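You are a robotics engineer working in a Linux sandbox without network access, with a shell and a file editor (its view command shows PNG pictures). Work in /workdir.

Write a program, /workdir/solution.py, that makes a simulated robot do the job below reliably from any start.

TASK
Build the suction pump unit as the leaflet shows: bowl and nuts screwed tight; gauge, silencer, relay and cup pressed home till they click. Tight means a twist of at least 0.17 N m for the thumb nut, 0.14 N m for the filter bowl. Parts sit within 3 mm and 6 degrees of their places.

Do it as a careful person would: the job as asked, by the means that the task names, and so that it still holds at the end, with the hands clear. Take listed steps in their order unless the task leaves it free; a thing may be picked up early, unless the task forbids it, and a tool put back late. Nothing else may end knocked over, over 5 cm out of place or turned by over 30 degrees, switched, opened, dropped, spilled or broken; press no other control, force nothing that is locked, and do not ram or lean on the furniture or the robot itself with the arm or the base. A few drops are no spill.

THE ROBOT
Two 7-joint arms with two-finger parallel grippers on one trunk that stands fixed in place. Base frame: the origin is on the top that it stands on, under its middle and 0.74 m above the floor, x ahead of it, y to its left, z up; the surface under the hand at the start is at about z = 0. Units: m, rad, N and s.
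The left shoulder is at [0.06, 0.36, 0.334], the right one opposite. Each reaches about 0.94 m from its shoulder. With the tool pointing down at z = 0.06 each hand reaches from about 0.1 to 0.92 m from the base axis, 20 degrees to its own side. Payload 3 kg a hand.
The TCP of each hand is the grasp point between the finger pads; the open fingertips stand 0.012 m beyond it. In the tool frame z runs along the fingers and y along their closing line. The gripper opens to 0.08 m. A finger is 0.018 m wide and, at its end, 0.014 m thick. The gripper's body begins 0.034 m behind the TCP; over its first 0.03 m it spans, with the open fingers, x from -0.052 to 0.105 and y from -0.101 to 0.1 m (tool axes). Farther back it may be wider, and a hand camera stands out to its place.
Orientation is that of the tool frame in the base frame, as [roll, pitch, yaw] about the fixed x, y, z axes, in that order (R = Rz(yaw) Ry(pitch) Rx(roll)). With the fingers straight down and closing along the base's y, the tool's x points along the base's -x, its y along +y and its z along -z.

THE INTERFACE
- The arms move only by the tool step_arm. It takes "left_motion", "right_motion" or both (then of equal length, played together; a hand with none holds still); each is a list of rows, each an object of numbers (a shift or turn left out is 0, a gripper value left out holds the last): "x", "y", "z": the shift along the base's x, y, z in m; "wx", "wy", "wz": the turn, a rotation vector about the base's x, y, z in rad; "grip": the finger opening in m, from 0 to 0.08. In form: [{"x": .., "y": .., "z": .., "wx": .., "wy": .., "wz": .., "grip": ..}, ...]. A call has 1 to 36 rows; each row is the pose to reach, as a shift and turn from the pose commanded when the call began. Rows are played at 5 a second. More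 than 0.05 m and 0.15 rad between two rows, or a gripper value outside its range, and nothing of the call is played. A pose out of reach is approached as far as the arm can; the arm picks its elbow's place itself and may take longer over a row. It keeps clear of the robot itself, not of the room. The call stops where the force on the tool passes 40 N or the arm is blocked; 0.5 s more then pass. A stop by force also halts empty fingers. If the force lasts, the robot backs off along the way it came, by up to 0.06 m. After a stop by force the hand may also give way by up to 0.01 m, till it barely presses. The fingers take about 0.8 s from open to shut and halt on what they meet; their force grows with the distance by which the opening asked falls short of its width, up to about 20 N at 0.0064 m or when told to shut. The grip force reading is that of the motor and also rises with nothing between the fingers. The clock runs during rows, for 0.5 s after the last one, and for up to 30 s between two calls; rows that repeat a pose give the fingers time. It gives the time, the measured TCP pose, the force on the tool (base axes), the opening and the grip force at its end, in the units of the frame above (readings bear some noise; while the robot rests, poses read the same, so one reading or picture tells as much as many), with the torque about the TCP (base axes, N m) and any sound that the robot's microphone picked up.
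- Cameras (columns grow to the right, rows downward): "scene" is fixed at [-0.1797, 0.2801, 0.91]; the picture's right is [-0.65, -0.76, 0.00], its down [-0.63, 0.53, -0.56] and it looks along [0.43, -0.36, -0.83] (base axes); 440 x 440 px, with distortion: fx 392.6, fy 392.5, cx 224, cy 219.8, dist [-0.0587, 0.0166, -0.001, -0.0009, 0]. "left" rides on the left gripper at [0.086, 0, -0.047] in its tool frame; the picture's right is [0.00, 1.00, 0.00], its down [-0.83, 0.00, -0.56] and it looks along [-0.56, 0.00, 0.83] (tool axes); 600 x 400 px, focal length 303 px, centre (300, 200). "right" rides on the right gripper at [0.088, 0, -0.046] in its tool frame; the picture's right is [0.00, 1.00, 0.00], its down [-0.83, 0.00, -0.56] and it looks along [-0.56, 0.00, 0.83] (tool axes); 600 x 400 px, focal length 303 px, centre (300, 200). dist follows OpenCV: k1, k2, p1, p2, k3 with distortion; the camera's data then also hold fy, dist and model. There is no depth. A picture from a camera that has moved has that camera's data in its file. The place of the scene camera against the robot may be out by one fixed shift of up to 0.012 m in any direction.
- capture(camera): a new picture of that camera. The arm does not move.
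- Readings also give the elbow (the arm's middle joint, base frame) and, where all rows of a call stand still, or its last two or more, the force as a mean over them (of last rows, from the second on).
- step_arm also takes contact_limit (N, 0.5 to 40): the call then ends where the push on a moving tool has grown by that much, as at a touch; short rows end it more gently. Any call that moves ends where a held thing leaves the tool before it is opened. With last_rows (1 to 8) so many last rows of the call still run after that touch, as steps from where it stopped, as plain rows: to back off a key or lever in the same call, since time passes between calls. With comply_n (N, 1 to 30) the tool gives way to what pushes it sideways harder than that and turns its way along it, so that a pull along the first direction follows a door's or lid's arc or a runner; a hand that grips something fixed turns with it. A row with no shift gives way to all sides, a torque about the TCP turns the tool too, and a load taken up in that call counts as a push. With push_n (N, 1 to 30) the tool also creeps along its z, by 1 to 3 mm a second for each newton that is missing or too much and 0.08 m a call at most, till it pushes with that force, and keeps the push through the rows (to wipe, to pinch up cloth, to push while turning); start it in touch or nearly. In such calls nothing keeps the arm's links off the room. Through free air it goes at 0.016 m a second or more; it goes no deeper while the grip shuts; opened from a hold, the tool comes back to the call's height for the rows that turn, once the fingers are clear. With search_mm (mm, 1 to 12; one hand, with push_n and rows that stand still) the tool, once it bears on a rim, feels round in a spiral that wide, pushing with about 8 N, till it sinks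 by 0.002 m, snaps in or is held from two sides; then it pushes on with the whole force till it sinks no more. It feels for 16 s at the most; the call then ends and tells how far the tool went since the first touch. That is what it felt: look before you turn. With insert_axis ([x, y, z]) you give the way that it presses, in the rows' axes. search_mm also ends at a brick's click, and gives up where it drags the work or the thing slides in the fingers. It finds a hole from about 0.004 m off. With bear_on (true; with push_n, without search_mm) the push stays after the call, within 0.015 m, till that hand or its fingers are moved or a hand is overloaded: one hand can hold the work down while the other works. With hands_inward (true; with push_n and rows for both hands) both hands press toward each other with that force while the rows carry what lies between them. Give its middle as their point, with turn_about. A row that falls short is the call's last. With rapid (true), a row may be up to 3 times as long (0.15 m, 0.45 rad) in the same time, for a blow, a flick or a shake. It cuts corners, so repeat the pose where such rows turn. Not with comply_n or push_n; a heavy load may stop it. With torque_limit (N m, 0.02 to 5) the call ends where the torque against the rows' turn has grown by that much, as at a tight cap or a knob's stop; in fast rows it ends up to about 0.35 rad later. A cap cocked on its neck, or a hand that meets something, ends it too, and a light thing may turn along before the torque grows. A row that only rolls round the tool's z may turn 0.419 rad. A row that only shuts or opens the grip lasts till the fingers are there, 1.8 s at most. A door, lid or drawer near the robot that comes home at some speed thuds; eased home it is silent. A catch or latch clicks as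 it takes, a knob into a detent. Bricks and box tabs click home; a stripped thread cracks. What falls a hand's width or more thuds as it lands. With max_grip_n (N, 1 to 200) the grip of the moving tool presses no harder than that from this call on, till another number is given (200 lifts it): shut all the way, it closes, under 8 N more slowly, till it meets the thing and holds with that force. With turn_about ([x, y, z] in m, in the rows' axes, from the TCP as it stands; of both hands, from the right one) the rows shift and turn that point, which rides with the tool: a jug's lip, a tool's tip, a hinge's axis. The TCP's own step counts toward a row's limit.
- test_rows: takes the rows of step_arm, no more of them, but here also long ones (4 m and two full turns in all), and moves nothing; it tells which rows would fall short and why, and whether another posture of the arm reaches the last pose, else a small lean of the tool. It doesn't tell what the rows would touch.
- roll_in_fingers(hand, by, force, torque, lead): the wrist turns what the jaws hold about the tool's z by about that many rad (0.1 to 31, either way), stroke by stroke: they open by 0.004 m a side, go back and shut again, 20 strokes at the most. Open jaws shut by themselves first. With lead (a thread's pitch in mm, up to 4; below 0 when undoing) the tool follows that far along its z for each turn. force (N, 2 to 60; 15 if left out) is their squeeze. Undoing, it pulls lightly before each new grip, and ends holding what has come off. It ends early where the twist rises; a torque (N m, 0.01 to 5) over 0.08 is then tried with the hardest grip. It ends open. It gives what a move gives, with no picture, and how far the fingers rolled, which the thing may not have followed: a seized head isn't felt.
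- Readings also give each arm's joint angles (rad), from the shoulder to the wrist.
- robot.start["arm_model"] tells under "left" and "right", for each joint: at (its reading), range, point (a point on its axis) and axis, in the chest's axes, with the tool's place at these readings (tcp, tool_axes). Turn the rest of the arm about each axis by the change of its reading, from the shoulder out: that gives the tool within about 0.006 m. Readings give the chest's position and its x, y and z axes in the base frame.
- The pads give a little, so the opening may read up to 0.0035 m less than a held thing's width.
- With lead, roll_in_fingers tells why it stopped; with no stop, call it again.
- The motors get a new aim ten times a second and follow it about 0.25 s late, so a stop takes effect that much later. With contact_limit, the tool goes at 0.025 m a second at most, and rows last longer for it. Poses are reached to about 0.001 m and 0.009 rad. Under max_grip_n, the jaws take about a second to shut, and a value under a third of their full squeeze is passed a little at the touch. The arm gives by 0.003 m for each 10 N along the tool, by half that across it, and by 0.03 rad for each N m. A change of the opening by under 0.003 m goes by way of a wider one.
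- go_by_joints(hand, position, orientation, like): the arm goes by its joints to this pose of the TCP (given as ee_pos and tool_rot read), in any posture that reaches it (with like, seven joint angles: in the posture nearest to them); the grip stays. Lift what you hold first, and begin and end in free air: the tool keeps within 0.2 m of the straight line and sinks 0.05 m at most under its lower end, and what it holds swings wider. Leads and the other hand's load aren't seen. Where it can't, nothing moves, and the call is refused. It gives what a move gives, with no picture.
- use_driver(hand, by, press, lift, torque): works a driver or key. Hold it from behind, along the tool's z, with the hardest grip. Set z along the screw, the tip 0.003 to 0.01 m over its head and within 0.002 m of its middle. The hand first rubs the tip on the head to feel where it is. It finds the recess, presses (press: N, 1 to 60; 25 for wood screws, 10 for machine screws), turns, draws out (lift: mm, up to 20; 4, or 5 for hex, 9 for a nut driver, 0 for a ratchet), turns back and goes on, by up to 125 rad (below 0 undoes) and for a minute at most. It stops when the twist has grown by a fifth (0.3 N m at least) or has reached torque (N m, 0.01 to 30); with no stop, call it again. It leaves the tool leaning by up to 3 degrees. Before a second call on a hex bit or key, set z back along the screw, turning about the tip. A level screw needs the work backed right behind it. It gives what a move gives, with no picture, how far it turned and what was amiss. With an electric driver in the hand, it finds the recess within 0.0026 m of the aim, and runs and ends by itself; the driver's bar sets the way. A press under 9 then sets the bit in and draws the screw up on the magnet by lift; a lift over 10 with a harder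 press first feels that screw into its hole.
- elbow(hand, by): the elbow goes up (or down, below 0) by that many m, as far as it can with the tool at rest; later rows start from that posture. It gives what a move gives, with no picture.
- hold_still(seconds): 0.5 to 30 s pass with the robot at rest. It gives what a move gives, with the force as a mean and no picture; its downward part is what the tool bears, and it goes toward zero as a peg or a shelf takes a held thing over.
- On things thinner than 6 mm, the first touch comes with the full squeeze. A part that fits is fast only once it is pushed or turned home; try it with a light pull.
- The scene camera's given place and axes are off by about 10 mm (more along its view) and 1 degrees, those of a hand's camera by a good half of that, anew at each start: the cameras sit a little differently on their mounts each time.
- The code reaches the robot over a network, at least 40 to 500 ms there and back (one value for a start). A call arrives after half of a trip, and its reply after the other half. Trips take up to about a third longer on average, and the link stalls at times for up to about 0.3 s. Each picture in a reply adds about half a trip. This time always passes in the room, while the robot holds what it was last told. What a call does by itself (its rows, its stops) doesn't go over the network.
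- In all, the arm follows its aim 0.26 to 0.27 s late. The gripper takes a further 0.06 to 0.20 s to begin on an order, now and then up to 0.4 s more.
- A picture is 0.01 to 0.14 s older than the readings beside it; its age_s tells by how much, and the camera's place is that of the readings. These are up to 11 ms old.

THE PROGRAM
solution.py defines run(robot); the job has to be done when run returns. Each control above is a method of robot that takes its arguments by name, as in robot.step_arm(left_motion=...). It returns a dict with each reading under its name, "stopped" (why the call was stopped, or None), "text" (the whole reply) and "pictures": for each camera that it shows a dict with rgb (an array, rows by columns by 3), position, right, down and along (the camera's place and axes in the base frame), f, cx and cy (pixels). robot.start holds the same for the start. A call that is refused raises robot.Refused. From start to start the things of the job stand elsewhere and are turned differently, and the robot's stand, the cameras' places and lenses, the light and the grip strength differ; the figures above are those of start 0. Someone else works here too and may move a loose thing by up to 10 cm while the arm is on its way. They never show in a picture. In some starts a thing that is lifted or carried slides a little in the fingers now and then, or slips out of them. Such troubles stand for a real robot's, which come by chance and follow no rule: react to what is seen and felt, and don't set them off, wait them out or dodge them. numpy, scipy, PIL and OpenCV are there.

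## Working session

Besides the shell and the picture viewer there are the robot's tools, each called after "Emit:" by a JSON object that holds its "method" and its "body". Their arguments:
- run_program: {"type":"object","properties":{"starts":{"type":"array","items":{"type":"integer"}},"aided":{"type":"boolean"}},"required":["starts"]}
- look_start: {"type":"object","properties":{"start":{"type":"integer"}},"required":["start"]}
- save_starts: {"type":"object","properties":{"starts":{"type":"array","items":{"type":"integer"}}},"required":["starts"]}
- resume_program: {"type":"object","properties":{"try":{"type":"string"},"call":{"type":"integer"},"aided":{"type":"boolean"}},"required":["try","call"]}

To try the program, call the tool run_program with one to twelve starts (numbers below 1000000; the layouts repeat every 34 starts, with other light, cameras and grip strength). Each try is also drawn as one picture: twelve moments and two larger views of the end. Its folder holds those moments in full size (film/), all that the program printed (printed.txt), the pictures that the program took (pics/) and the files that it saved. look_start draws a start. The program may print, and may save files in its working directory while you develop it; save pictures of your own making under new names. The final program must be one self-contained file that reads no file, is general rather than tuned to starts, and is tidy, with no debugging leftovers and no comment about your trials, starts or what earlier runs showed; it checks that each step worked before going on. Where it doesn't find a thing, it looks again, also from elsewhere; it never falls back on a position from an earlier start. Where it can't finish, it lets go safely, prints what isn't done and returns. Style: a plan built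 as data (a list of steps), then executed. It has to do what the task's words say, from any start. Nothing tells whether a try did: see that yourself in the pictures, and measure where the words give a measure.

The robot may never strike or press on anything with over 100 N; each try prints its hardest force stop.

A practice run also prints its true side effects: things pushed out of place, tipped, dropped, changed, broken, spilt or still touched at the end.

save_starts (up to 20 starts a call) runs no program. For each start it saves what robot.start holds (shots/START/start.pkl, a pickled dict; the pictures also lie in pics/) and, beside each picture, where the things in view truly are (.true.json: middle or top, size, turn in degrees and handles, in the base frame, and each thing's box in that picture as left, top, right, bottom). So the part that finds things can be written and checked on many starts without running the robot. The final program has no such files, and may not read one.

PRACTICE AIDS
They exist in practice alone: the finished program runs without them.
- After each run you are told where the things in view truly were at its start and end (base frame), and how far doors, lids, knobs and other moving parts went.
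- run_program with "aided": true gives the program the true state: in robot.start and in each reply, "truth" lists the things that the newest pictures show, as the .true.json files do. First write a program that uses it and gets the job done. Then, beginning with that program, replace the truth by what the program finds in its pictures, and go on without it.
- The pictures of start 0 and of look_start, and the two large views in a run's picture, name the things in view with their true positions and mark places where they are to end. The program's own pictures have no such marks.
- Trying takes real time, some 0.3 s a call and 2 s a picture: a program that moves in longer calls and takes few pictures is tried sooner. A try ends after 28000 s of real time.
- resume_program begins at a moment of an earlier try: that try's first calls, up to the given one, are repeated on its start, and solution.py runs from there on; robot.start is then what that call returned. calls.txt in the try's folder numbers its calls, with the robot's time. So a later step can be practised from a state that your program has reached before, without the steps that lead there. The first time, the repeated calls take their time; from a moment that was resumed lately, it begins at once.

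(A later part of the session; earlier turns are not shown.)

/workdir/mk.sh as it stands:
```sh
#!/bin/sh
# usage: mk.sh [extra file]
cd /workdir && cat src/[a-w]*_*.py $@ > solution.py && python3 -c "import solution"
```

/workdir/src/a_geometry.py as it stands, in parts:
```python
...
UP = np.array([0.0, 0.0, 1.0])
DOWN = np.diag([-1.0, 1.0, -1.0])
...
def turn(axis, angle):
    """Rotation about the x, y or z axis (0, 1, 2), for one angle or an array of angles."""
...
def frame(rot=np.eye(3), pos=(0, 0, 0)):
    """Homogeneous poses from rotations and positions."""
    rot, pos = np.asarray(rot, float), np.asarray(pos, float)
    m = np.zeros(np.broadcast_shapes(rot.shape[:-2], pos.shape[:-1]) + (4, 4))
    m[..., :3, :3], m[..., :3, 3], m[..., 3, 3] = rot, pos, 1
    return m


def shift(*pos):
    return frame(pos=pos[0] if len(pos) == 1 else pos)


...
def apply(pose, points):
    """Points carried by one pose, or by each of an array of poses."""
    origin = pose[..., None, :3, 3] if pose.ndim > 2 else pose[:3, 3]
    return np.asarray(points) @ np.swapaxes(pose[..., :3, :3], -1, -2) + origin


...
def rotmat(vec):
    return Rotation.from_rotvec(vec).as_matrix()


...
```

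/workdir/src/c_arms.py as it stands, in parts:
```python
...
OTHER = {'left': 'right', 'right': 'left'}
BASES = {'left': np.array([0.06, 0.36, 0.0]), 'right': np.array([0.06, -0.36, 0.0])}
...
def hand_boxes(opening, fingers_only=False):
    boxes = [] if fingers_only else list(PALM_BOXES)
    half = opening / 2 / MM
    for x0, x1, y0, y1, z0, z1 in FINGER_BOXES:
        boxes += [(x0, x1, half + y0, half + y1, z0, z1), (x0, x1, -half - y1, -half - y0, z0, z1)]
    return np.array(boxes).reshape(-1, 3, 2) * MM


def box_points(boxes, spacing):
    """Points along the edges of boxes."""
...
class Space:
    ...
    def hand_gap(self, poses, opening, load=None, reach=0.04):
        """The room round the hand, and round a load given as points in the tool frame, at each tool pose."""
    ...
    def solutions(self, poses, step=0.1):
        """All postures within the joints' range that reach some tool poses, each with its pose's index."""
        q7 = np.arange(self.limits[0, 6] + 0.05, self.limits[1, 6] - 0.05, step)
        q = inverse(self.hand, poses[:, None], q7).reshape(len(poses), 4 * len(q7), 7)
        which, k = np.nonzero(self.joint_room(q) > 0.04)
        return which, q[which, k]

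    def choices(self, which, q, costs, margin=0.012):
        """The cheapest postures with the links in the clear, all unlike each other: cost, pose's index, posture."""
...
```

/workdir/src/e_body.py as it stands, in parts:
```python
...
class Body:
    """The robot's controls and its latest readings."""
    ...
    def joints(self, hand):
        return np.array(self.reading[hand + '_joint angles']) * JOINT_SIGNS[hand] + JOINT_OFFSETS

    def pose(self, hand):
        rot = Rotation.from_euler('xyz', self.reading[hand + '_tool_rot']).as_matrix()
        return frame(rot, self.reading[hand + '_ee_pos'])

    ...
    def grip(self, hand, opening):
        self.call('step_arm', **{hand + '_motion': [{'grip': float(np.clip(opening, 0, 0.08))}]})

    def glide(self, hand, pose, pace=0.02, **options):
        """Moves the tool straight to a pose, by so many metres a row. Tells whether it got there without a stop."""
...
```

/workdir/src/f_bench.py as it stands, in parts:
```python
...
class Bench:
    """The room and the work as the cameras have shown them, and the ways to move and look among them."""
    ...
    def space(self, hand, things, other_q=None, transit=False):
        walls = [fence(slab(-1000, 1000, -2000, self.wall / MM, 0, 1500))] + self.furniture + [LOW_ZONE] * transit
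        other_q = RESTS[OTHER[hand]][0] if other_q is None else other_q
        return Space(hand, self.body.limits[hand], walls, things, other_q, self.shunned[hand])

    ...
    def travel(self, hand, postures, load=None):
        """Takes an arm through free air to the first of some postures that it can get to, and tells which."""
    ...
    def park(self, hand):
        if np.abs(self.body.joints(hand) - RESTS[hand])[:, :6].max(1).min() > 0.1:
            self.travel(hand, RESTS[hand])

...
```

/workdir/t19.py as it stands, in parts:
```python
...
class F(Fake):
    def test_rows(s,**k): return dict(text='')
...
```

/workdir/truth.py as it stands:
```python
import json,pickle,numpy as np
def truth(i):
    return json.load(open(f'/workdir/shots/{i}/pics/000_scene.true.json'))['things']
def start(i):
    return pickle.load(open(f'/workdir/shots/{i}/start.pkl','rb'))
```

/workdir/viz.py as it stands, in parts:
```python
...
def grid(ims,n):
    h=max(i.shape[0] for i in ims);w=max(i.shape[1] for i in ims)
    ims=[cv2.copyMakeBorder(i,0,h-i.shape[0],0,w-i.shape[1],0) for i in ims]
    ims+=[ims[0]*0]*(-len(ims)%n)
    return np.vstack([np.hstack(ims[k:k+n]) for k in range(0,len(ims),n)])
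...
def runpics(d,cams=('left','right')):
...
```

```bash
cd /workdir; cat dev.py fake.py t22.py t23.py; ls runs runs/014* data | head -80
```

```text
import os
os.environ["OMP_NUM_THREADS"]=os.environ["OPENBLAS_NUM_THREADS"]="1"
import numpy as np,cv2,glob,json,os,pickle,sys,time
np.set_printoptions(precision=3,suppress=True,linewidth=200)
for f in sorted(glob.glob('/workdir/src/[a-w]*_*.py')): exec(compile(open(f).read(),f,'exec'))
from viz import runpics,load,grid
import truth as TR
def draw(view,things,S=2,occ=True,crop=None,gain=1.3,col=(0,255,0),flip=True):
    im=cv2.resize(cv2.convertScaleAbs(view.rgb[...,::-1],alpha=gain),None,fx=S,fy=S,interpolation=cv2.INTER_CUBIC)
    for t in things:
        p=outline(view,t,[o for o in things if o is not t] if occ else (),pitch=4/S)[0]
        for u,v in np.floor(view.project(apply(t.pose,p))*S).astype(int): im[v,u]=col
    if crop is not None:
        u,v=np.clip((view.project(crop[0])*S).astype(int),0,view.size*S);r=int(crop[1])
        im=cv2.copyMakeBorder(im,r,r,r,r,0)[v:v+2*r,u:u+2*r]
    return im[::-1,::-1].copy() if flip else im
def dimfit(build,par,items,reaches,free,prior=2.0,verbose=True):
    """items: list of [Thing, views, dof mask, occluders]"""
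    keys=list(free)
    for reach in reaches:
        sh=Shape(*build(par),spacing=1);dsh=[]
        for k in keys:
            e=.01;s=Shape(*build({**par,k:par[k]+e}),spacing=1)
            if len(s.tail)!=len(sh.tail): e=-.01;s=Shape(*build({**par,k:par[k]+e}),spacing=1)
            dsh.append(((s.tail-sh.tail)/e,(s.head-sh.head)/e))
        N=len(keys)+6*len(items);H=np.zeros((N,N));g=np.zeros(N);E=[]
        for i,(t,vs,mask,occ) in enumerate(items):
            t.shape=sh
            for v in vs:
                m=Match(v,t,reach,occ,2);e=m.edges
                if len(e)<10: continue
                X,sl,miss,w=m.equations(t.pose)
                J=np.zeros((len(X),N));f=(norm(m.points-sh.tail[e])/norm(sh.head-sh.tail)[e])[:,None]
                for j,(a,b) in enumerate(dsh): J[:,j]=(((a[e]*(1-f)+b[e]*f)@t.pose[:3,:3].T)*sl).sum(1)
                o=len(keys)+6*i;J[:,o:o+6]=np.c_[sl,np.cross(X-t.centre,sl)]*mask
                H+=J.T@(J*w[:,None]);g+=J.T@(w*miss);E.append(np.sqrt((w*miss**2).sum()/(w.sum()+1e-9)))
        x=np.linalg.solve(H+np.diag(np.r_[np.full(len(keys),1/prior**2),np.tile([1e4]*3+[5]*3,len(items))]),g)
        for j,k in enumerate(keys): par[k]+=x[j]
        for i,(t,*_) in enumerate(items): t.pose=nudged(t.pose,x[len(keys)+6*i:][:6],t.centre)
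    if verbose: print('rms',np.round(np.mean(E),2),{k:round(float(par[k]),2) for k in keys})
    return par
def crop(view,X,r,S=4,gain=1.4):
    return draw(view,[],S=S,crop=(np.array(X,float),r*S),gain=gain)
def shots(i):
    m=load(f'/workdir/data/{i}/meta.pkl')
    for k,s in enumerate(m['shots']):
        s['pic']['rgb']=cv2.imread(f'/workdir/data/{i}/v{k:02d}.png')[...,::-1].copy();s['k']=k
    return m
DATA=[0,1,3,5,8,11,14,15,21,26,28,30]
def tpose(t): return frame(turn(2,np.radians(t['yaw'])),np.array(t['centre'])-[0,0,t['size'][2]/2])
def views(i,cal=True):
    m=shots(i);C={h:Camera(h) for h in HANDS}
    if cal:
        for h in HANDS: C[h].correction=load('/workdir/data/cal.pkl')[i][h]
    V=[]
    for s in m['shots']:
        v=View(s['pic'],C[s['cam']]);v.tag=s['tag'];v.k=s['k'];v.truth=s['truth'];v.state=s['state'];V.append(v)
    T={}
    for t in m['things']: T.setdefault(t['name'],[]).append(t)
    return V,C,T
"""Kinematic stand-in for the robot, for dry runs."""
from dev import *
class Fake:
    class Refused(Exception): pass
    def __init__(s,i):
        s.start=TR.start(i);s.start['truth']=TR.truth(i);s.r={k:v for k,v in s.start.items() if k!='pictures'};s.n=0
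    def q(s,h): return np.array(s.r[h+'_joint angles'])*JOINT_SIGNS[h]+JOINT_OFFSETS
    def set(s,h,q):
        P=forward(h,q)[7];s.r=dict(s.r);s.n+=1
        s.r.update({h+'_joint angles':((q-JOINT_OFFSETS)*JOINT_SIGNS[h]).tolist(),h+'_ee_pos':P[:3,3].tolist(),h+'_tool_rot':Rotation.from_matrix(P[:3,:3]).as_euler('xyz').tolist(),'stopped':None,'text':''})
        return s.r
    def go_by_joints(s,hand,position,orientation,like): return s.set(hand,np.array(like)*JOINT_SIGNS[hand]+JOINT_OFFSETS)
    def capture(s,camera): return dict(pictures={camera:s.start['pictures'][camera]},truth=None)
from dev import *
PO=load('data/poses.pkl');cal=load('data/cal.pkl')
def room(T):
    r=min(T['red plug'],key=lambda t:t['centre'][1])['centre'];py=T['clamp plate'][0]['centre'][1]
    return np.array([r[0],r[1]-(.072 if r[1]-py>.24 else 0),0])
def bench_of(i):
    m=load(f'data/{i}/meta.pkl');T={}
    for t in m['things']: T.setdefault(t['name'],[]).append(t)
    class R: start=TR.start(i)
    b=Bench(Body(R),[s.part for s in PLAN]);o=room(T);b.wall=o[1]-.863
    st=Thing('stand',LEAFLET_STAND,tpose(T['leaflet'][0]));pn=Thing('panel',PANEL,shift(o+[.065,-.048,0]))
    b.furniture=[st,pn,fence(slab(740,1200,-1400,900,0,1500))];b.screens+=[st,pn]
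    b.chassis=Thing('chassis',CHASSIS,cal[i]['chassis'])
    b.boards=[Thing('board',s,frame(tpose(T[n][0])[:3,:3],tpose(T[n][0])[:3,3]*[1,1,0])) for n,s in (('large parts board',LARGE_BOARD),('small parts board',SMALL_BOARD))]
    for n,L in PO.items():
        for e in L:
            if e[0]==i: b.leads[Thing(n,KINDS[n].shape,e[2])]=1
    return b
def desc(m):
    g=m.grasp;s='%d/%.0f'%(round(np.degrees(g.slant)),g.pose[2,3]*1e3)
    if isinstance(m,Meeting): return f'pass>{s}({m.cost:.1f})'
    return f"{m.hand[0].upper()}{s} t{np.degrees(angle_between(m.tools[0][:3,2],-UP)):.0f}({m.cost:.1f})"
if __name__=='__main__':
  for i in map(int,sys.argv[1:]):
    b=bench_of(i);out=[];T0=time.time()
    for s in PLAN:
        L=[t for t in b.loose() if t.name==s.part];t0=time.time();r=s.part.split()[-1][:4]+' '
        if L:
            try: r+=' '.join(map(desc,Planner(b,L[0],b.chassis.pose@s.seat(s.rest)).best()))
            except Trouble as e: r+='NOWAY %s'%L[0].centre
            b.forget(L[0])
        p=Thing(s.part,KINDS[s.part].shape,s.seat(s.home));b.fitted.append(p)
        if s.finish=='screw':
            try: r+=' screw '+desc(Planner(b,p,b.chassis.pose@s.seat(s.home)).from_above(KINDS[s.part].holds[0][1]*MM+.012,STROKE))
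            except Trouble: r+=' NOSCREW'
        dt=time.time()-t0
        if dt>3: r+=' [%.0fs]'%dt
        out.append(r)
    print(i,'%.0fs'%(time.time()-T0),' | '.join(out),flush=True)
from t22 import *
def why(i,name,near=None):
    b=bench_of(i)
    L=[t for t in b.loose() if t.name==name];part=L[0] if near is None else min(L,key=lambda t:norm(t.centre[:2]-near))
    s=[s for s in PLAN if s.part==name][0]
    P=Planner(b,part,b.chassis.pose@s.seat(s.rest))
    nb=sorted((round(float(t.distance(part.centre))*1e3),t.name) for t in P.others+b.screens)[:4]
    print(i,name,part.centre,'tilt %.0f'%np.degrees(angle_between(part.axis,UP)),'wall %.3f'%(part.centre[1]-b.wall),nb,'site',P.seat[:2,3])
    for h in HANDS:
        sp=P.space(h,'lying');rows=[];n=0
        for g in grasps(P.kind):
            tools,c=P.pick_poses(g)
            if not len(tools): continue
            gap=sp.hand_gap(tools,g.span-.001,reach=.014);w,q=sp.solutions(tools)
            for k in np.flatnonzero(gap>-.001):
                n+=1
                if (w==k).any():
                    qq=q[w==k];a=sp.arm_gap(qq[np.argsort(sp.strain(qq))[:20]]).max();up=sp.hand_gap(shift(np.outer([.012,.03,.06,.1],UP))@tools[k],g.span-.001,reach=.014)
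                    rows.append((min(gap[k],a-.01,up.min()),round(np.degrees(g.slant)),round(np.degrees(angle_between(tools[k][:3,2],-UP))),round(gap[k]*1e3,1),round(a*1e3),(up*1e3).round().tolist()))
        print('  ',h,'free',n,'ik',len(rows),[r[1:] for r in sorted(rows,key=first,reverse=True)[:2]],'picks',sum(P.picking(h,g) is not None for g in grasps(P.kind)[::3] if len(P.pick_poses(g)[0])),'seat',[round(np.degrees(g.slant)) for g in grasps(P.kind) if g.slant<.85 and g.cost==.03*7 and P.seating(h,g)])
if __name__=='__main__':
  for a in [(0,'bronze silencer'),(0,'suction cup'),(14,'suction cup'),(14,'relay'),(21,'thumb nut',(.433,-.326)),(21,'thumb nut',(.195,-.414)),(21,'suction cup'),(1,'valve coil'),(1,'bronze silencer'),(11,'thumb nut',(.1,0)),(11,'valve coil'),(26,'bronze silencer'),(26,'suction cup'),(26,'relay'),(30,'suction cup')][int(sys.argv[1])::2]: why(*a)
data:
0
1
11
14
15
21
26
28
3
30
5
8
cal.pkl
paints.pkl
poses.pkl
upright.pkl

runs:
002_start1
004_start0
005_start0
006_start0
007_start0
007_start1
007_start15
007_start9
008_start0
008_start1
008_start11
008_start14
008_start15
008_start21
008_start26
008_start3
008_start30
008_start5
008_start8
008_start9
009_start17
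009_start2
009_start27
010_start17
010_start2
010_start27
011_start14
011_start15
011_start21
011_start23
011_start25
011_start3
012_start0
012_start1
012_start11
012_start14
012_start15
012_start21
012_start26
012_start28
012_start3
012_start30
012_start5
012_start8
013_start0
014_start9

runs/014_start9:
calls.txt
film
film.png
log.txt
pics
printed.txt
solution.py
```

View /workdir/start0/pics/000_scene.png

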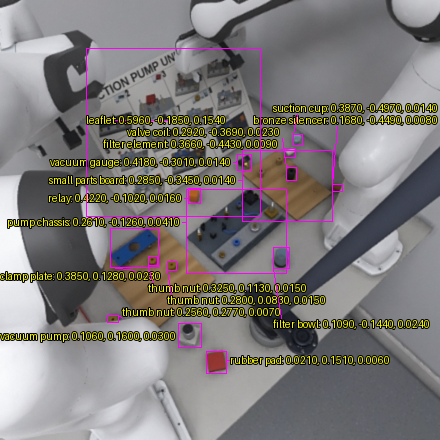

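```bash
cd /workdir; ls runs/014_start9/pics runs/014_start9/film; cat src/x_exp3.py; cat truth.py viz.py
```

```text
runs/014_start9/film:
00_0s.png
01_7s.png
02_19s.png
03_25s.png
04_36s.png
05_42s.png
06_56s.png
07_61s.png
08_74s.png
09_79s.png
10_92s.png
11_95s.png

runs/014_start9/pics:
000_left.json
000_left.png
000_right.json
000_right.png
000_scene.json
000_scene.png
012_left.json
012_left.png
013_right.json
013_right.png
033_left.json
033_left.png
034_right.json
034_right.png
054_left.json
054_left.png
055_right.json
055_right.png
075_left.json
075_left.png
076_right.json
076_right.png
def run(robot):
    b=Body(robot);LOG=open('log.txt','w')
    def log(*a): print(*a,file=LOG,flush=True)
    furn=[Thing('wall',Shape(slab(-1000,1000,-2000,-530,0,1500),slab(660,1000,-2000,2000,0,330),slab(-100,700,-1200,600,0,50),spacing=1))]
    def space(h): return Space(h,b.limits[h],furn,[],b.joints(OTHER[h]))
    def goto(h,P):
        s=space(h);qs,c=s.postures(P)
        for q in qs[:3]:
            way=s.route(b.joints(h),q,.05)
            if way is None: log('no route');continue
            try:
                for v in way: b.swing_to(h,v)
                return True
            except Trouble as e: log(e)
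        log('cannot',h,len(qs))
    def rows(h,T,grip):
        T0=b.pose(h);d=T[:3,3]-T0[:3,3];w=rotvec(T[:3,:3]@T0[:3,:3].T)
        n=max(1,int(np.ceil(max(norm(d)/.01,norm(w)/0.12))))
        return {h+'_motion':[dict(zip(['x','y','z','wx','wy','wz','grip'],map(float,np.r_[np.r_[d,w]*i/n,grip]))) for i in range(1,n+1)]}
    def move(h,T,grip,**k):
        t=b.call('test_rows',**rows(h,T,grip));r=b.call('step_arm',**rows(h,T,grip),**k)
        log(h,'miss',((b.pose(h)-T)[:3,3]*1e3).round(1),b.force(h),'TEST',t['text'][:200].replace('\n',' '),'|',r['stopped'],'|',[l for l in r['text'].split('\n') if not l.startswith(('left_','right_','clock','chest','truth','{','[',' ')) and 'joints allow' not in l])
    def tool(z,x,p):
        z=unit(z);x=unit(x-z*(z@x));return frame(np.c_[x,np.cross(z,x),z],p)
    C=np.array([.45,0.05,.36]);zr,zl=unit([0,1,-1]),unit([0,-1,-1]);Y=np.array([0,1.,0]);X=np.array([1.,0,0])
    for name,A,B,wa,wb in [
        ('parallel',tool(zr,-Y,C),tool(zl,Y,C-.026*zl),.028,.04),
        ('crossed',tool(zr,-Y,C-.006*zr),tool(zl,X,C-.024*zl),.028,.036),
        ('opposite parallel',tool(Y,UP,C-.014*Y),tool(-Y,UP,C+.014*Y),.028,.04),
        ('opposite crossed',tool(Y,UP,C-.003*Y),tool(-Y,X,C+.003*Y),.024,.034)]:
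        log('==',name)
        goto('left',frame(DOWN,(.35,.45,.35)))
        if goto('right',A@shift(0,0,-.1)) and goto('left',B@shift(0,0,-.12)):
            move('right',A,wa);move('left',B@shift(0,0,-.04),wb);move('left',B,wb,contact_limit=5)
            robot.capture(camera='left');robot.capture(camera='right')
            move('left',B,wb-.01);move('left',B@shift(0,0,-.12),wb);move('right',A@shift(0,0,-.1),wa)
import json,pickle,numpy as np
def truth(i):
    return json.load(open(f'/workdir/shots/{i}/pics/000_scene.true.json'))['things']
def start(i):
    return pickle.load(open(f'/workdir/shots/{i}/start.pkl','rb'))
import numpy as np,cv2
def proj(p,X):
    X=np.atleast_2d(X)-p['position']
    z=X@p['along'];x=X@p['right']/z;y=X@p['down']/z
    if 'dist' in p:
        k1,k2,p1,p2,_=p['dist'];r=x*x+y*y;g=1+k1*r+k2*r*r
        x,y=x*g+2*p1*x*y+p2*(r+2*x*x),y*g+p1*(r+2*y*y)+2*p2*x*y
    return np.c_[x*p['f']+p['cx'],y*p.get('fy',p['f'])+p['cy']]
def ray(p,uv):
    uv=np.atleast_2d(np.array(uv,float))
    x=(uv[:,0]-p['cx'])/p['f'];y=(uv[:,1]-p['cy'])/p.get('fy',p['f'])
    if 'dist' in p:
        u=cv2.undistortPoints(np.c_[x,y][:,None],np.eye(3),np.array(p['dist'],float))[:,0];x,y=u.T
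    d=x[:,None]*p['right']+y[:,None]*p['down']+p['along']
    return d/np.linalg.norm(d,axis=1)[:,None]
def onplane(p,uv,z=0):
    d=ray(p,uv);return p['position']+d*((z-p['position'][2])/d[:,2])[:,None]
def ortho(p,x0,x1,y0,y1,z=0,res=0.001):
    xs=np.arange(x1,x0,-res);ys=np.arange(y1,y0,-res)
    X,Y=np.meshgrid(xs,ys,indexing='ij')
    P=np.c_[X.ravel(),Y.ravel(),np.full(X.size,z)]
    uv=proj(p,P).astype(np.float32);uv[(P-p['position'])@p['along']<0.01]=-10
    uv=uv.reshape(*X.shape,2)
    return cv2.remap(p['rgb'][...,::-1].copy(),uv[...,0],uv[...,1],cv2.INTER_CUBIC)
def circ(c,r,n=40):
    t=np.linspace(0,2*np.pi,n);return np.array(c)+r*np.c_[np.cos(t),np.sin(t),0*t]
def boxl(lo,hi):
    c=[np.array([x,y,z]) for x in (lo[0],hi[0]) for y in (lo[1],hi[1]) for z in (lo[2],hi[2])]
    return [np.array([c[i],c[j]]) for i in range(8) for j in range(i) if bin(i^j).count('1')==1]
def overlay(p,lines,S=3,col=(0,255,0)):
    im=cv2.resize(p['rgb'][...,::-1],None,fx=S,fy=S,interpolation=cv2.INTER_CUBIC)
    for l in lines:
        cv2.polylines(im,[np.round((proj(p,l)*S-.5)*16).astype(np.int32)],False,col,1,cv2.LINE_AA,4)
    return im
def grid(ims,n):
    h=max(i.shape[0] for i in ims);w=max(i.shape[1] for i in ims)
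    ims=[cv2.copyMakeBorder(i,0,h-i.shape[0],0,w-i.shape[1],0) for i in ims]
    ims+=[ims[0]*0]*(-len(ims)%n)
    return np.vstack([np.hstack(ims[k:k+n]) for k in range(0,len(ims),n)])
import pickle,glob
def load(f): return pickle.load(open(f,'rb'))
def bgr(p,gain=1.0): return cv2.convertScaleAbs(p['rgb'][...,::-1],alpha=gain)
import json,os
def runpics(d,cams=('left','right')):
    out=[]
    for f in sorted(glob.glob(f'/workdir/runs/{d}/pics/*.png')):
        n=os.path.basename(f)[:-4];cam=n.split('_')[1]
        if cam not in cams: continue
        p={k:(np.array(v) if isinstance(v,list) else v) for k,v in json.load(open(f[:-4]+'.json')).items()}
        p['rgb']=cv2.imread(f)[...,::-1].copy();p['cam']=cam;p['n']=int(n.split('_')[0]);out.append(p)
    return out
```

```bash
cd /workdir; cat > t24.py <<'E'
from dev import *
P=runpics('014_start9')
ims=[]
for p in P[2:]:
    ims.append(cv2.convertScaleAbs(p['rgb'][...,::-1],alpha=1.2))
cv2.imwrite('pics/a.png',grid(ims,2))
E
python3 t24.py; cat runs/014_start9/log.txt | cut -c1-200
```

```text
== parallel
right miss [ 0.4 -0.1 -0.8] [ 0.3 -0.1 -0.3] TEST every row is in reach | None | []
left miss [0.7 1.  0.4] [ 0.2  0.1 -0.2] TEST every row is in reach | None | []
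left miss [-0.6 -0.9 -0.5] [-0.4  0.5  0.7] TEST every row is in reach | None | []
left miss [-0.7  0.8 -0.5] [ 0.5 -1.  -0.2] TEST every row is in reach | None | []
left miss [ 0.6 -0.7  1.8] [ 0.4 -0.3  0.2] TEST every row is in reach | None | []
right miss [-0.9  0.  -0.4] [-0.3  1.3 -0.3] TEST every row is in reach | None | []
== crossed
right miss [-0.4 -0.5 -0.7] [-0.2  0.1  0. ] TEST every row is in reach | None | []
left miss [ 0.3 -0.3  0.9] [ 1.1  0.  -1.1] TEST every row is in reach | None | []
left miss [-0.6  0.3 -1. ] [ 0.  -0.1  0.7] TEST every row is in reach | None | []
left miss [ 0.1 -0.3 -0.9] [ 0.  -0.4  0.9] TEST every row is in reach | None | []
left miss [0.9 0.1 1.7] [-0.3  0.3 -0.3] TEST every row is in reach | None | []
right miss [0.2 1.2 0.2] [ 0.8  0.7 -0.1] TEST every row is in reach | None | []
== opposite parallel
right miss [-0.3 -0.2  0.4] [-1.3  0.1  0.3] TEST every row is in reach | None | []
left miss [-0.7 -0.1 -0.1] [ 0.2 -0.3 -0.2] TEST every row is in reach | None | []
left miss [ 0.8  0.3 -0.3] [0.4 0.1 0.4] TEST every row is in reach | None | []
left miss [0.6 0.3 0.1] [ 0.7 -0.5  0. ] TEST every row is in reach | None | []
left miss [-1.9 -0.5  0.6] [-0.2  0.6 -1.4] TEST every row is in reach | None | []
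right miss [-1.1  0.6 -1.4] [-0.8 -0.4  0.5] TEST every row is in reach | None | []
== opposite crossed
right miss [-0.3  0.3  0. ] [-0.9  0.1  0.3] TEST every row is in reach | None | []
left miss [ 1.  -1.8 -1. ] [0.4 0.4 0.1] TEST every row is in reach | None | []
left miss [-2.   1.9  0.9] [-1.2  0.1  0.2] TEST every row is in reach | None | []
left miss [ 0.8 -0.3  0. ] [ 0.6 -0.1  0.2] TEST every row is in reach | None | []
left miss [ 0.3  0.2 -0.6] [ 0.5 -0.1 -0.6] TEST every row is in reach | None | []
right miss [ 1.  -0.6  1.8] [ 0.2 -0.5 -0.5] TEST every row is in reach | None | []
```

View /workdir/pics/a.png

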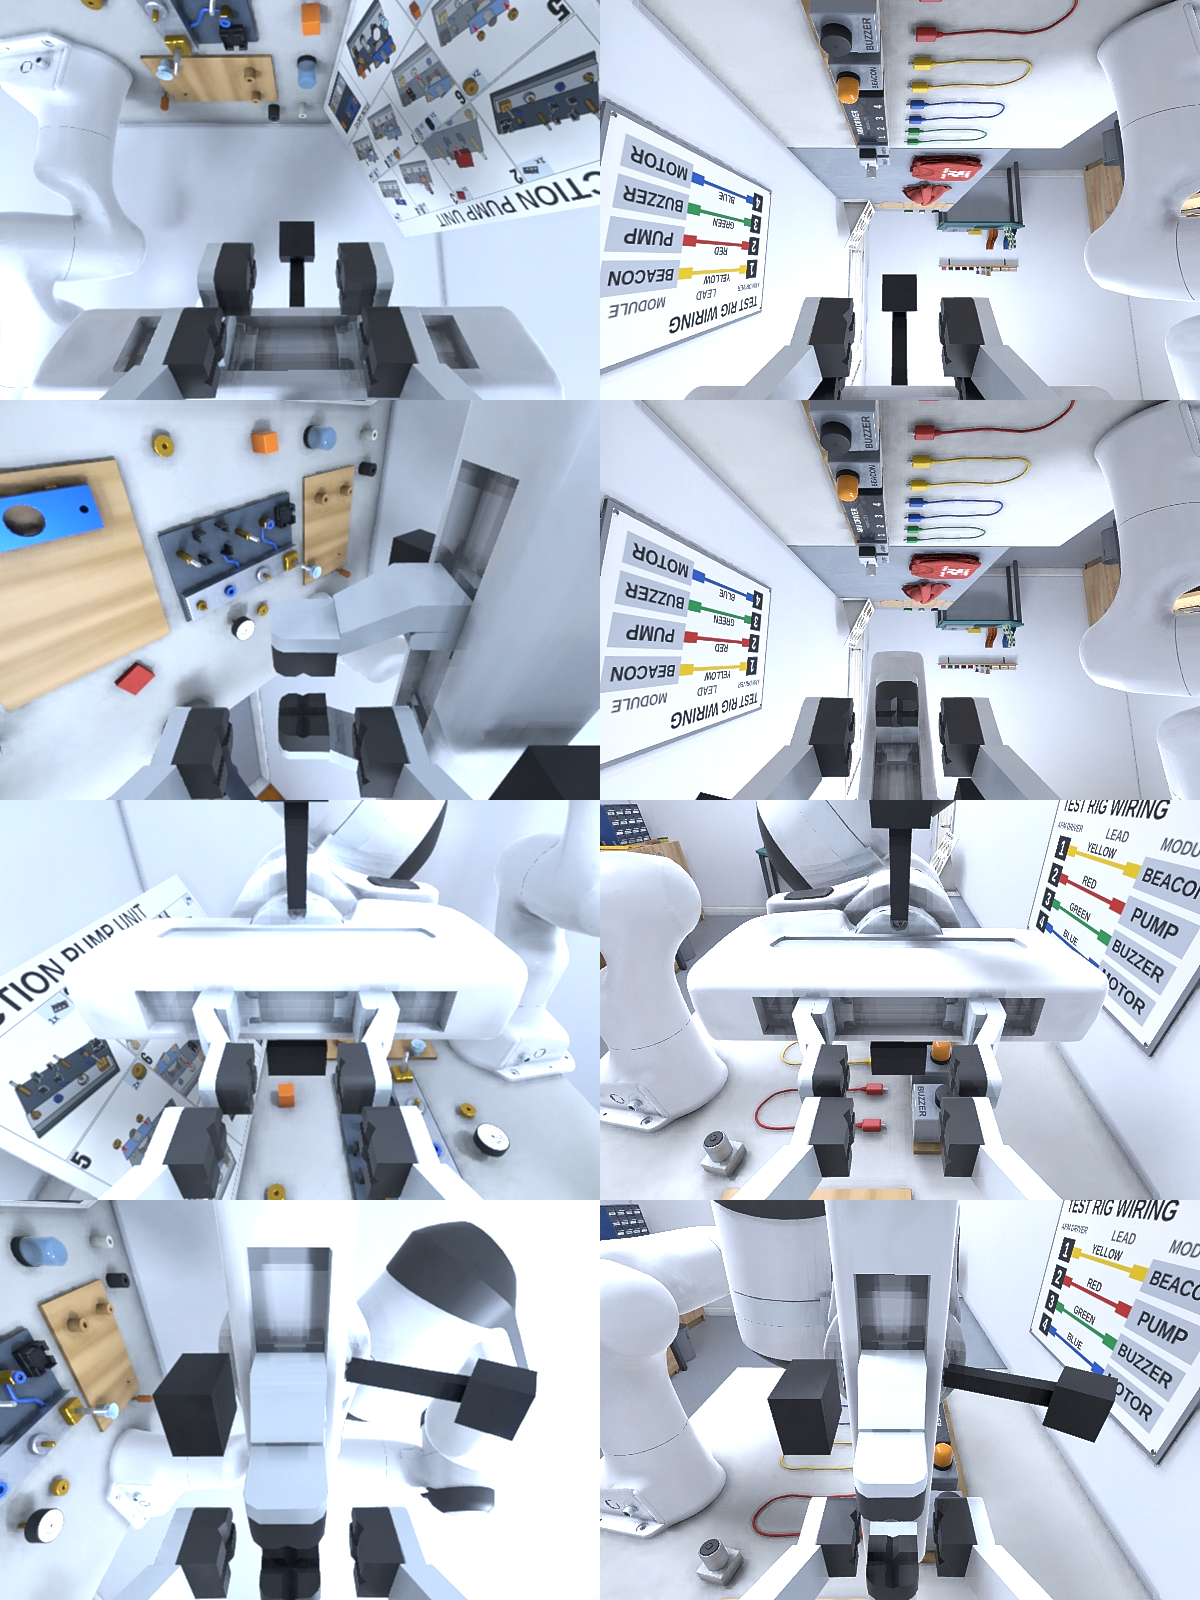

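```bash
cd /workdir; cat > src/x_exp4.py <<'E'


def run(robot):
    import pickle, time
    b=Body(robot);LOG=open('log.txt','w');OUT=[]
    def log(*a): print(*a,file=LOG,flush=True)
    bench=Bench(b,[]);bench.wall=-.53
    rng=np.random.default_rng(int(abs(robot.start['left_ee_pos'][0])*1e5)+int(robot.start['pictures']['scene']['rgb'].sum())%1000)
    for h in ('left','right'):
        try: bench.park(h)
        except Trouble as e: log('park',e)
    n=0
    for hand,centre,span in (('right',BASES['right'],(-.4,1.9)),('left',BASES['right'],(-.3,1.7)),('left',np.zeros(3),(-.9,1.6)),('right',np.zeros(3),(-1.6,.9))):
      done=0
      bench.park(OTHER[hand])
      for _ in range(200):
        if done==(14 if centre[1] else 5): break
        phi=rng.uniform(*span);d=np.array([np.cos(phi),np.sin(phi),0]);lean=rng.choice([0,0,.3,.6]);yaw=rng.uniform(-np.pi,np.pi)
        rot=rotmat(lean*np.cross(d,UP)*-1)@turn(2,yaw)@DOWN
        if rot[:,2]@d>0.01: rot=rotmat(lean*np.cross(d,UP))@turn(2,yaw)@DOWN
        r0=.3 if centre[1] else .25
        P=frame(rot,centre+r0*d+.16*UP);sp=bench.space(hand,[],b.joints(OTHER[hand]),transit=True)
        if sp.hand_gap(P[None],.05)[0]<.01 or sp.hand_gap((shift(-.15*d)@P)[None],.05)[0]<-.1: continue
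        if apply(P,box_points(hand_boxes(.05),1))[:,1].min()<-.51: continue
        ch=sp.choices(*sp.solutions(P[None]),0,.02)
        if not ch or ch[0][0]>3: continue
        b.grip(hand,.04)
        try: bench.travel(hand,[c[2] for c in ch])
        except Trouble as e: log('travel',e);continue
        done+=1;q=b.joints(hand);P=b.pose(hand)
        W=[np.array([0,0,-.14])-d*.006*k for k in range(36)]
        rows=[dict(x=float(w[0]),y=float(w[1]),z=float(w[2])) for w in W]
        t=robot.test_rows(**{hand+'_motion':rows})
        log(hand,centre,'phi %.2f lean %.1f yaw %.2f'%(phi,lean,yaw),t['text'][:700].replace('\n',' '))
        track=[]
        for k in range(12):
            goal=shift(-d*.018*(k+1))@P
            ok=b.glide(hand,goal,.006,contact_limit=5)
            track.append((goal,b.pose(hand),b.joints(hand),b.reading['stopped'],b.reading['text']))
            if not ok: break
        log('   real',k,((b.pose(hand)-goal)[:3,3]*1e3).round(),b.reading['stopped'],[l for l in b.reading['text'].split('\n') if not l.startswith(('left_','right_','clock','chest','truth','{','[',' ')) and 'joints allow' not in l])
        OUT.append(dict(hand=hand,centre=centre,d=d,q=q,P=P,W=W,test={k:v for k,v in t.items() if k not in('pictures','truth')},track=track,other=b.joints(OTHER[hand])))
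        pickle.dump(OUT,open('out.pkl','wb'))
        b.glide(hand,P)
E
./mk.sh src/x_exp4.py
```

```text
(no output)
```

Emit:
{"method": "run_program", "body": {"starts": [2,9,17], "aided": true}}

```text
start 2: the program ran to its end; ended at 838 s after 488 calls; force stops 0; side effects: none; picture: runs/015_start2/film.png
truly, at the start (base frame, m): pump chassis middle [0.318, -0.122, 0.041], turned -89.0 degrees; rubber pad middle [0.32, 0.285, 0.006], turned -149.0 degrees; vacuum pump middle [0.281, 0.049, 0.038], turned -70.0 degrees; clamp plate middle [0.43, 0.13, 0.023], turned -90.0 degrees; filter element middle [0.459, -0.197, 0.015], turned -169.0 degrees; valve coil middle [0.124, -0.251, 0.015], turned 65.0 degrees; thumb nut middle [0.209, -0.004, 0.007], turned -108.0 degrees; thumb nut middle [0.133, 0.113, 0.007], turned -100.0 degrees; thumb nut middle [0.269, 0.125, 0.015], turned 113.0 degrees; filter bowl middle [0.443, -0.06, 0.024], turned -93.0 degrees; vacuum gauge middle [0.22, -0.395, 0.021], turned -13.0 degrees; bronze silencer middle [0.212, -0.135, 0.022], turned -76.0 degrees; relay middle [0.169, -0.163, 0.016], turned 165.0 degrees; suction cup middle [0.426, -0.494, 0.014], turned 52.0 degrees; leaflet middle [0.631, -0.097, 0.154], turned -97.0 degrees; small parts board middle [0.351, -0.349, 0.014], turned -95.0 degrees
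truly, at the end (base frame, m): pump chassis middle [0.318, -0.122, 0.041], turned -89.0 degrees; rubber pad middle [0.32, 0.285, 0.006], turned -149.0 degrees; vacuum pump middle [0.281, 0.049, 0.038], turned -70.0 degrees; clamp plate middle [0.43, 0.13, 0.023], turned -90.0 degrees; filter element middle [0.459, -0.197, 0.015], turned -169.0 degrees; valve coil middle [0.124, -0.251, 0.015], turned 65.0 degrees; thumb nut middle [0.209, -0.004, 0.007], turned -108.0 degrees; thumb nut middle [0.133, 0.113, 0.007], turned -100.0 degrees; thumb nut middle [0.269, 0.125, 0.015], turned 113.0 degrees; filter bowl middle [0.443, -0.06, 0.024], turned -93.0 degrees; vacuum gauge middle [0.22, -0.395, 0.021], turned -13.0 degrees; bronze silencer middle [0.212, -0.135, 0.022], turned -76.0 degrees; relay middle [0.169, -0.163, 0.016], turned 165.0 degrees; large parts board middle [0.345, 0.13, 0.01], turned -90.0 degrees; red plug middle [0.41, 0.324, 0.008], turned -90.0 degrees; red lead middle [0.293, 0.36, 0.003]

start 9: the program ran to its end; ended at 738 s after 510 calls; force stops 0; side effects: none; picture: runs/015_start9/film.png
truly, at the start (base frame, m): pump chassis middle [0.306, -0.165, 0.041], turned -87.0 degrees; rubber pad middle [0.17, 0.049, 0.006], turned -66.0 degrees; vacuum pump middle [0.201, 0.221, 0.03], turned -103.0 degrees; clamp plate middle [0.43, 0.08, 0.023], turned -90.0 degrees; filter element middle [0.462, -0.499, 0.015], turned -41.0 degrees; valve coil middle [0.394, -0.51, 0.015], turned 24.0 degrees; thumb nut middle [0.478, -0.075, 0.007], turned -123.0 degrees; thumb nut middle [0.535, 0.14, 0.007], turned -170.0 degrees; thumb nut middle [0.172, -0.2, 0.007], turned -28.0 degrees; filter bowl middle [0.468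, -0.341, 0.024], turned 162.0 degrees; vacuum gauge middle [0.177, -0.135, 0.021], turned -154.0 degrees; bronze silencer middle [0.168, -0.441, 0.022], turned 27.0 degrees; relay middle [0.47, -0.225, 0.016], turned 5.0 degrees; suction cup middle [0.216, -0.33, 0.022], turned 28.0 degrees; leaflet middle [0.631, -0.263, 0.154], turned -93.0 degrees; large parts board middle [0.345, 0.08, 0.01], turned -90.0 degrees
truly, at the end (base frame, m): pump chassis middle [0.306, -0.165, 0.041], turned -87.0 degrees; rubber pad middle [0.17, 0.049, 0.006], turned -66.0 degrees; vacuum pump middle [0.201, 0.221, 0.03], turned -103.0 degrees; clamp plate middle [0.43, 0.08, 0.023], turned -90.0 degrees; filter element middle [0.462, -0.499, 0.015], turned -41.0 degrees; valve coil middle [0.394, -0.51, 0.015], turned 24.0 degrees; thumb nut middle [0.478, -0.075, 0.007], turned -123.0 degrees; thumb nut middle [0.535, 0.14, 0.007], turned -170.0 degrees; thumb nut middle [0.172, -0.2, 0.007], turned -28.0 degrees; filter bowl middle [0.468, -0.341, 0.024], turned 162.0 degrees; vacuum gauge middle [0.177, -0.135, 0.021], turned -154.0 degrees; bronze silencer middle [0.168, -0.441, 0.022], turned 27.0 degrees; relay middle [0.47, -0.225, 0.016], turned 5.0 degrees; suction cup middle [0.216, -0.33, 0.022], turned 28.0 degrees; large parts board middle [0.345, 0.08, 0.01], turned -90.0 degrees

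start 17: the program ran to its end; ended at 771 s after 498 calls; force stops 0; side effects: none; picture: runs/015_start17/film.png
truly, at the start (base frame, m): pump chassis middle [0.31, -0.17, 0.041], turned -90.0 degrees; rubber pad middle [0.253, 0.02, 0.014], turned 123.0 degrees; vacuum pump middle [0.366, 0.037, 0.038], turned 25.0 degrees; clamp plate middle [0.43, 0.08, 0.023], turned -90.0 degrees; filter element middle [0.462, -0.276, 0.015], turned -12.0 degrees; valve coil middle [0.457, -0.171, 0.015], turned -22.0 degrees; thumb nut middle [0.456, 0.169, 0.015], turned -94.0 degrees; thumb nut middle [0.163, -0.169, 0.007], turned 173.0 degrees; thumb nut middle [0.349, 0.241, 0.007], turned -2.0 degrees; filter bowl middle [0.11, -0.214, 0.024], turned -137.0 degrees; vacuum gauge middle [0.192, -0.258, 0.021], turned -134.0 degrees; bronze silencer middle [0.465, -0.405, 0.022], turned -133.0 degrees; relay middle [0.095, -0.146, 0.016], turned 94.0 degrees; suction cup middle [0.175, -0.524, 0.014], turned 75.0 degrees; leaflet middle [0.618, -0.206, 0.154], turned -92.0 degrees; small parts board middle [0.335, -0.395, 0.014], turned -90.0 degrees
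truly, at the end (base frame, m): pump chassis middle [0.31, -0.17, 0.041], turned -90.0 degrees; rubber pad middle [0.253, 0.02, 0.014], turned 123.0 degrees; vacuum pump middle [0.366, 0.037, 0.038], turned 25.0 degrees; clamp plate middle [0.43, 0.08, 0.023], turned -90.0 degrees; filter element middle [0.462, -0.276, 0.015], turned -12.0 degrees; valve coil middle [0.457, -0.171, 0.015], turned -22.0 degrees; thumb nut middle [0.456, 0.169, 0.015], turned -94.0 degrees; thumb nut middle [0.163, -0.169, 0.007], turned 173.0 degrees; thumb nut middle [0.349, 0.241, 0.007], turned -2.0 degrees; filter bowl middle [0.11, -0.214, 0.024], turned -137.0 degrees; bronze silencer middle [0.465, -0.405, 0.022], turned -133.0 degrees; relay middle [0.095, -0.146, 0.016], turned 94.0 degrees; large parts board middle [0.345, 0.08, 0.01], turned -90.0 degrees; small parts board middle [0.335, -0.395, 0.014], turned -90.0 degrees; leaflet middle [0.618, -0.206, 0.154], turned -92.0 degrees; red plug middle [0.41, 0.274, 0.008], turned -90.0 degrees
```

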